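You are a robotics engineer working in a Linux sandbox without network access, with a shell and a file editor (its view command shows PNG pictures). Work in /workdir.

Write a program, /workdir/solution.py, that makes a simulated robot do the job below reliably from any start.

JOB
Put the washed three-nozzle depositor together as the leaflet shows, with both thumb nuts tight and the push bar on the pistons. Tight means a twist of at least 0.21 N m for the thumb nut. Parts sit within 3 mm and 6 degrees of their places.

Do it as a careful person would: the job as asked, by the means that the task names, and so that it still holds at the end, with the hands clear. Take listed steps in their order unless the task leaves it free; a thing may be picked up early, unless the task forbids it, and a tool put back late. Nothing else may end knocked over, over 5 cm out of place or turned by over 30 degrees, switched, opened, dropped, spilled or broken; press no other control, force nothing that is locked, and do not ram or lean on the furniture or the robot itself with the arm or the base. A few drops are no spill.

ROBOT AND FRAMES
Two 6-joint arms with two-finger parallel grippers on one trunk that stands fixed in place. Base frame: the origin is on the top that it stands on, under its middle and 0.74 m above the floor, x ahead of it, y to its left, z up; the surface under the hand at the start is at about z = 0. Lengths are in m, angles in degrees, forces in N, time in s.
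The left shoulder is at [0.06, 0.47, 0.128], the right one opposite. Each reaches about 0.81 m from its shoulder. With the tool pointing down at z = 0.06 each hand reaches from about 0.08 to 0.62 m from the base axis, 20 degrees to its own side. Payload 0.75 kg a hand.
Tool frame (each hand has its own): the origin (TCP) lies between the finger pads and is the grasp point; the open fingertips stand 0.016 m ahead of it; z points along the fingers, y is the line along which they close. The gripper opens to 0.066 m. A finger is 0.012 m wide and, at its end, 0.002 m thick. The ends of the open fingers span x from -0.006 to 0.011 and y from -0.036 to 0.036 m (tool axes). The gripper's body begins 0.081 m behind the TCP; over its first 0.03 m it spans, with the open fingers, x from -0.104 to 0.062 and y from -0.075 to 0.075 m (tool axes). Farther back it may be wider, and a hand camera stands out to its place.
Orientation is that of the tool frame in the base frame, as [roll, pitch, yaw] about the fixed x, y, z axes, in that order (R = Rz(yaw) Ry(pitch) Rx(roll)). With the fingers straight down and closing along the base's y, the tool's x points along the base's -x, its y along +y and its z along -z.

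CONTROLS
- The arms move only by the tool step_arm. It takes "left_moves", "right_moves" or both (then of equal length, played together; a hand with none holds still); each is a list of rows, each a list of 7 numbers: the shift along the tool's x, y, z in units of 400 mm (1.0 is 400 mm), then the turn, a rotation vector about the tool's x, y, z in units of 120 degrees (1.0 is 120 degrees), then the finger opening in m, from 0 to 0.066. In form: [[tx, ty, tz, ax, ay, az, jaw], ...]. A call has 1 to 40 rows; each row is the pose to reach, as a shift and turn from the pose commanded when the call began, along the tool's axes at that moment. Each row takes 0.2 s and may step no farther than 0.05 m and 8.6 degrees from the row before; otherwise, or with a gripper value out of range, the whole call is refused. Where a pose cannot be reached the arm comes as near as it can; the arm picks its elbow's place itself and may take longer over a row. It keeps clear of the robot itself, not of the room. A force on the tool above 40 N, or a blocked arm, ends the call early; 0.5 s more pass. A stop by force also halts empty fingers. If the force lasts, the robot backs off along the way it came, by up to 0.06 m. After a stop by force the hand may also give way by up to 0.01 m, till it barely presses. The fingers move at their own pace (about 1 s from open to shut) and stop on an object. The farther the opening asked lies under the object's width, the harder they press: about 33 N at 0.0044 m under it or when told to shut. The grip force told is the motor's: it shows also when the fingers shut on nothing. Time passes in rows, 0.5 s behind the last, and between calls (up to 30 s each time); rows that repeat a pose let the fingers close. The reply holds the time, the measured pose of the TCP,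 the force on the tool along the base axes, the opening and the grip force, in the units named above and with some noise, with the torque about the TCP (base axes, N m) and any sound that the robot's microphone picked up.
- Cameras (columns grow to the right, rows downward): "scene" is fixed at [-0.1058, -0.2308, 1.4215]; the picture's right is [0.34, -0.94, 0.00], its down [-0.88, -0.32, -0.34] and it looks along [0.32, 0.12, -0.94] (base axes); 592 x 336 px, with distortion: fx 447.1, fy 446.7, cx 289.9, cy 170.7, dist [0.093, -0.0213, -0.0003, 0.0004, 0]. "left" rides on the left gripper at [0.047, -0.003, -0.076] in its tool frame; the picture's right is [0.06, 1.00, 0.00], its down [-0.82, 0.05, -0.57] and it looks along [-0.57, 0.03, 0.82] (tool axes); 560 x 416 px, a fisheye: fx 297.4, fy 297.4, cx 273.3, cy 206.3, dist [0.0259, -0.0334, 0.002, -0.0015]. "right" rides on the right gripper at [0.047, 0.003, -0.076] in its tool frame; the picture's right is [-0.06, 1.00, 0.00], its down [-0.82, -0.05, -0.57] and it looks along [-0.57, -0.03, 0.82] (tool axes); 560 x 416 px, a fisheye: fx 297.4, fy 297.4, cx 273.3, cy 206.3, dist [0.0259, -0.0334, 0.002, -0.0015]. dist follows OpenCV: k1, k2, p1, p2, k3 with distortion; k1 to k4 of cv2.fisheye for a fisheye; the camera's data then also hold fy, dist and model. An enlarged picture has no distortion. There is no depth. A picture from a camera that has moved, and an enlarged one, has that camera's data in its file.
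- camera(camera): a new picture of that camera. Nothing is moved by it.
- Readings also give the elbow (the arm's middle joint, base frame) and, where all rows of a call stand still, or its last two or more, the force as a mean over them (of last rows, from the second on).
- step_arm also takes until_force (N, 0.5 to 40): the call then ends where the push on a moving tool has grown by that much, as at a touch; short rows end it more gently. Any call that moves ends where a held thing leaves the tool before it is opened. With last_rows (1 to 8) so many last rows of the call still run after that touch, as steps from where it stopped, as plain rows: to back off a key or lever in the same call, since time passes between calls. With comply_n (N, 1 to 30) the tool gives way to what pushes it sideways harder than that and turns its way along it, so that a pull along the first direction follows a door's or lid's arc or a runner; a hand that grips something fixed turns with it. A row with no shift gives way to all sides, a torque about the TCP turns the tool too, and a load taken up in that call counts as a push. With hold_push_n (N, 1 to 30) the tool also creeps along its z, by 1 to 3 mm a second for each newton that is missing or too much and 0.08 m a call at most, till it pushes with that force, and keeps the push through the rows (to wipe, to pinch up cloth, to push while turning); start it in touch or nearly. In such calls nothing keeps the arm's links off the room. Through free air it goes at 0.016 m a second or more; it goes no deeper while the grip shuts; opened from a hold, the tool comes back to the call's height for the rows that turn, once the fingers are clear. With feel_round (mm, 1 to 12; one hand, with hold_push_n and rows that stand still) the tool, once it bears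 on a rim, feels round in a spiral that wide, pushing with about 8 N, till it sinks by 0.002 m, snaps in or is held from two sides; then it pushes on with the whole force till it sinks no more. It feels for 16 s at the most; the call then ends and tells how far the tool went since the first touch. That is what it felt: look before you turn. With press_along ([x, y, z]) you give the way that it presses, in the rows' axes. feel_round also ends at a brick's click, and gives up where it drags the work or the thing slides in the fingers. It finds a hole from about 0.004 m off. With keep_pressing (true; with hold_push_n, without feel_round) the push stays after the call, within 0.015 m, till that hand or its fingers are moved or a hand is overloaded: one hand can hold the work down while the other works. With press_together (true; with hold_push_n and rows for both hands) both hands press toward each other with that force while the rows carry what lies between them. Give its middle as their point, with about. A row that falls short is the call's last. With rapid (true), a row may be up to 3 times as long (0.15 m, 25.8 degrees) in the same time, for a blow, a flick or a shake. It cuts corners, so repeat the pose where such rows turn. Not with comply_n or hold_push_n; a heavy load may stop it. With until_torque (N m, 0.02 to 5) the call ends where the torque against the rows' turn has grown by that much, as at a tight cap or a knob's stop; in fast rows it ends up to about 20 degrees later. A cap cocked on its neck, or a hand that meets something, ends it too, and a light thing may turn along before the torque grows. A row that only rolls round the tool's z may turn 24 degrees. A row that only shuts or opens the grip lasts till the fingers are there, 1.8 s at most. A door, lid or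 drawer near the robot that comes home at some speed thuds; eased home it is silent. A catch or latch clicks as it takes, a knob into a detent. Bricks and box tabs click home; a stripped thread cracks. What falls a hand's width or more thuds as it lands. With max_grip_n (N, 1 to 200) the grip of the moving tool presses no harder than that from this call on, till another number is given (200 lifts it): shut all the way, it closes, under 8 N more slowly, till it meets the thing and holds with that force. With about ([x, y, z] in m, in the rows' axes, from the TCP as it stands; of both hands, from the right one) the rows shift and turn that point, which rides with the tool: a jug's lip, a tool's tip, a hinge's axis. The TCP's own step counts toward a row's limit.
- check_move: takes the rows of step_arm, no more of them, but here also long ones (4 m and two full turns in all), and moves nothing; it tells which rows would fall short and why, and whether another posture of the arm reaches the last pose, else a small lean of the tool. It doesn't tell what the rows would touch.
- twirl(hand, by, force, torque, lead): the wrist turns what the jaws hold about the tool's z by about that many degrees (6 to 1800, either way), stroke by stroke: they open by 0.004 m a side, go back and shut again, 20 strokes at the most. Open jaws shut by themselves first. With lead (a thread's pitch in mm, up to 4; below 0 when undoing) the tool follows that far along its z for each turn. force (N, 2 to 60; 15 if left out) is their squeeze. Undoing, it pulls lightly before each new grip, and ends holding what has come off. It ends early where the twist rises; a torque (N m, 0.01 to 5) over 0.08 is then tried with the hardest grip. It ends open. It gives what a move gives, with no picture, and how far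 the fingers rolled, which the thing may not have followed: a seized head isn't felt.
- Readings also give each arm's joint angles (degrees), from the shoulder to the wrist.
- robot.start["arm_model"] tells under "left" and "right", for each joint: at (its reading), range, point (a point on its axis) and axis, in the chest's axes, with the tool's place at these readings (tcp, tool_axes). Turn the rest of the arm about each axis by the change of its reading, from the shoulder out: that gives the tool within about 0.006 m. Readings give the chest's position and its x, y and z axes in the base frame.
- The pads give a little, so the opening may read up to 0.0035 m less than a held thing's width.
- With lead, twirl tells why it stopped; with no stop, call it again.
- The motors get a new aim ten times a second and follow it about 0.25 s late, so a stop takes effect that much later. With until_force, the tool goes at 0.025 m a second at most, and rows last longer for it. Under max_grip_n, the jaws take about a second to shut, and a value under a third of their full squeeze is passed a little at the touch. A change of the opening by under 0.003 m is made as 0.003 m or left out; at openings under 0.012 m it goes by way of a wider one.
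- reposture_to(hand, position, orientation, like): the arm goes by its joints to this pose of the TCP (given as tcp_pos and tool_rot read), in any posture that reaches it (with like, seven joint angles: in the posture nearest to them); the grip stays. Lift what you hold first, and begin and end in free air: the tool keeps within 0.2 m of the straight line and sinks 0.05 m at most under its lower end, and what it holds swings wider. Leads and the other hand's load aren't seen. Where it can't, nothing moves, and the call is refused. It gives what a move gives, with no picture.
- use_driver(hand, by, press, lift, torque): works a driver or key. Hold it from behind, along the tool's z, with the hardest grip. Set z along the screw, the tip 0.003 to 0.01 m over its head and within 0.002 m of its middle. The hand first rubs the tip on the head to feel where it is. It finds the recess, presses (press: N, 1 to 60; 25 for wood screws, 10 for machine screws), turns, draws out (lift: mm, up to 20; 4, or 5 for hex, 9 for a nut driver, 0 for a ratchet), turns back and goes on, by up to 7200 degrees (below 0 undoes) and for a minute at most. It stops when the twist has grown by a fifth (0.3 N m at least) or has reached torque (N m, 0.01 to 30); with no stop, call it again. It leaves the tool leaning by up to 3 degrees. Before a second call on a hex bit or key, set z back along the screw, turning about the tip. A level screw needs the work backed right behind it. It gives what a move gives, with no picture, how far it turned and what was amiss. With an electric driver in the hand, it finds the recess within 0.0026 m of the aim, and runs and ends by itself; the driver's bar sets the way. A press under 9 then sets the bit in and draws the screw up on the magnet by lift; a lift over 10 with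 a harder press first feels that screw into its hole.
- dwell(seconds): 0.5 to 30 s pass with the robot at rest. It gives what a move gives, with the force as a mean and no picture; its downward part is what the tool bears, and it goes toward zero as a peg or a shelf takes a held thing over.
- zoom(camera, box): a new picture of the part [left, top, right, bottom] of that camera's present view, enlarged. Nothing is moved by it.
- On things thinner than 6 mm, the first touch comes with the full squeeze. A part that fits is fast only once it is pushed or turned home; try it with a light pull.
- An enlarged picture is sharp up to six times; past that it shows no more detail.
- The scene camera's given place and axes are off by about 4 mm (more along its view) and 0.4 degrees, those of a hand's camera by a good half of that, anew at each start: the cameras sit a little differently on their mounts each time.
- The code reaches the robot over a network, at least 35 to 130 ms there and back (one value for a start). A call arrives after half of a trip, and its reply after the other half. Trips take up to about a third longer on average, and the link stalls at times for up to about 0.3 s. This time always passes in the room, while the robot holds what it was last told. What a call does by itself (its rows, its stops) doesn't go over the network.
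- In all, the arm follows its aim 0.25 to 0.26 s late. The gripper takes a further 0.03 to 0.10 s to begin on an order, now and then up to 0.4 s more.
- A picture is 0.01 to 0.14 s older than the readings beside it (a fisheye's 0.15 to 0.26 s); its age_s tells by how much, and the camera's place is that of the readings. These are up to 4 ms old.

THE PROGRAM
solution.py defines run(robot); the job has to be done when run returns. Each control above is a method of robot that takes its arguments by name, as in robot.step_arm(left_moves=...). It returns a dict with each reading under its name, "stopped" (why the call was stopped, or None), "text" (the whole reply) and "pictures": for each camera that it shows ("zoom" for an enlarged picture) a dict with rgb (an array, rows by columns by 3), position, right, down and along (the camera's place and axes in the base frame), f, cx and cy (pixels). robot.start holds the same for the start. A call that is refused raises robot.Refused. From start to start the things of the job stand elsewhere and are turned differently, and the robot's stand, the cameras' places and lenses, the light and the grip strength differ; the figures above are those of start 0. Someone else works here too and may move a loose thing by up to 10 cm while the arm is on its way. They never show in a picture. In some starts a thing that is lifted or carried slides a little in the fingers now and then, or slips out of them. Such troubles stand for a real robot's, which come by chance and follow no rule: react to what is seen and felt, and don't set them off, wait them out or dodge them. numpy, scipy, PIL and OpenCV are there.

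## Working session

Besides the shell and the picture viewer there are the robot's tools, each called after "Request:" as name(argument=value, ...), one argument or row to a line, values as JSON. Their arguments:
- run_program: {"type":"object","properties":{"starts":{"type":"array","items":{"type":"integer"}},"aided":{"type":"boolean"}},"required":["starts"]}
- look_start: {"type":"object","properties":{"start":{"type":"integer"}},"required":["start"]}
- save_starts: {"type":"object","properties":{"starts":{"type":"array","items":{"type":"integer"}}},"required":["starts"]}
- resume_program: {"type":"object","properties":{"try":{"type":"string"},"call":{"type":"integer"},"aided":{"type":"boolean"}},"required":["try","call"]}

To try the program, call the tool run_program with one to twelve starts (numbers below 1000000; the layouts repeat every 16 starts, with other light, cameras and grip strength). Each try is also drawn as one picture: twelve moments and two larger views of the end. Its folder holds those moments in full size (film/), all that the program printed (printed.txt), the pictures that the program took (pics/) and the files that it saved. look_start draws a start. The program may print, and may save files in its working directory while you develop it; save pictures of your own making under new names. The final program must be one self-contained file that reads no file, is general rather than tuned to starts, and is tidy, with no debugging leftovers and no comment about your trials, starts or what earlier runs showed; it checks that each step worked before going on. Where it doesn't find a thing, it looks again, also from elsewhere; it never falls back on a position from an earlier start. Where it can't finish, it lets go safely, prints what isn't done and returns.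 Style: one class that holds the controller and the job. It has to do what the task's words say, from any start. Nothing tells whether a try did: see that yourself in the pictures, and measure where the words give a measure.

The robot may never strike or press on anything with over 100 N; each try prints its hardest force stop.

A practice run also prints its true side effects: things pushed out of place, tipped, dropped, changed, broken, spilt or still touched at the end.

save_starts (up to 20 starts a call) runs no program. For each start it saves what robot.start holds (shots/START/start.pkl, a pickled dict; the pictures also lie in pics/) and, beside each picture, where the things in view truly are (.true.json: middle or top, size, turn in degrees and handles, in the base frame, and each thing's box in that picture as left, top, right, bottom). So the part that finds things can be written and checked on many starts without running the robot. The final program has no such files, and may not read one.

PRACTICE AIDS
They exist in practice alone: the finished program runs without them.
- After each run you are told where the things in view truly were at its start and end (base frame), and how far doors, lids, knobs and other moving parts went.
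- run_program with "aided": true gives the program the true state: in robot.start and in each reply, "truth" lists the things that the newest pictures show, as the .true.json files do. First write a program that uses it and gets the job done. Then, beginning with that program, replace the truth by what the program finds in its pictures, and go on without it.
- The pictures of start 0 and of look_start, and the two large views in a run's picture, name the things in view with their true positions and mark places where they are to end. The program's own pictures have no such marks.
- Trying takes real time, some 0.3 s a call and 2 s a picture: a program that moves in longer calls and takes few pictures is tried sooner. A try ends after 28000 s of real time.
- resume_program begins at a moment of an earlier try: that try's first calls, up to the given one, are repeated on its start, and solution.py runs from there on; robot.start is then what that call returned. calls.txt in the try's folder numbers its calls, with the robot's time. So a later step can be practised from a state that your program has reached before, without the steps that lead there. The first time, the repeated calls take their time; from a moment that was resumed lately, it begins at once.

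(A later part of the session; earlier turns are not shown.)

View /workdir/pics/s1.png

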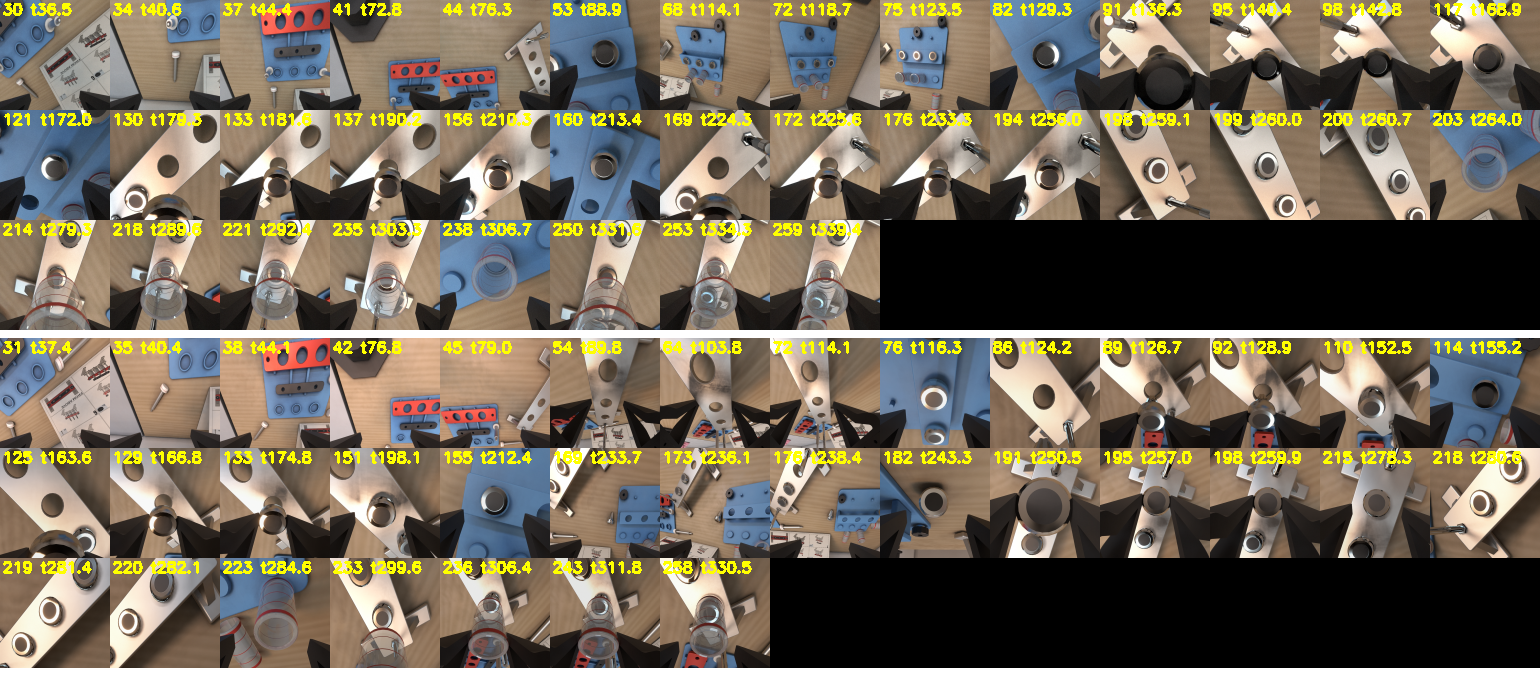

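View /workdir/pics/s2.png

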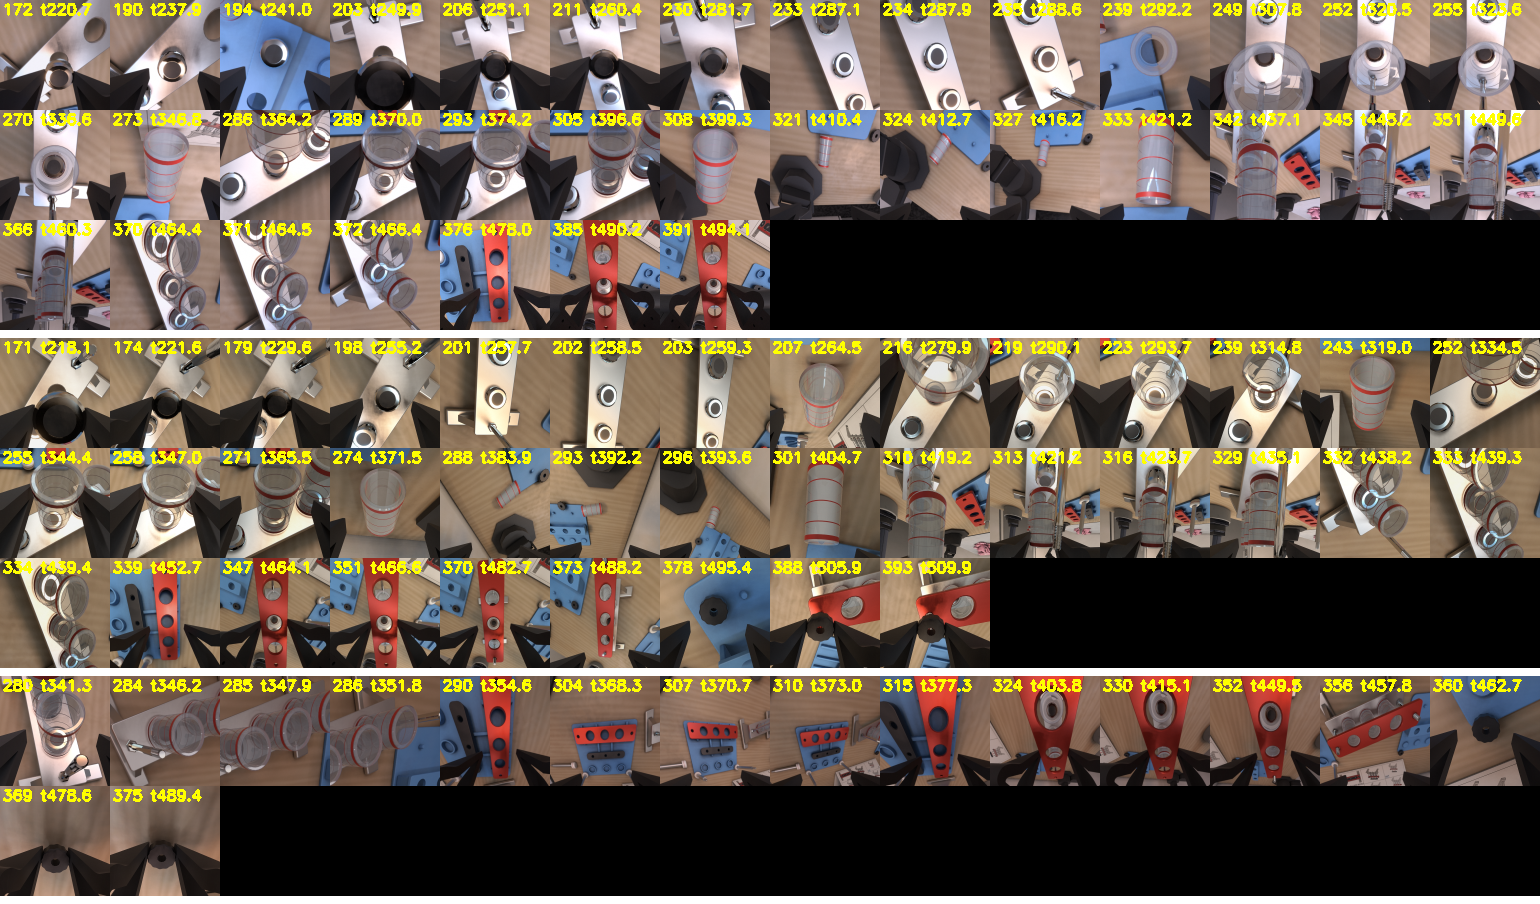

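```bash
cd /workdir; cmp solution.py runs/057_start86/solution.py && cmp solution.py runs/058_start101/solution.py && echo "solution.py is the file that was tried"; grep -c "truth" solution.py
```

```text
solution.py is the file that was tried
0
```

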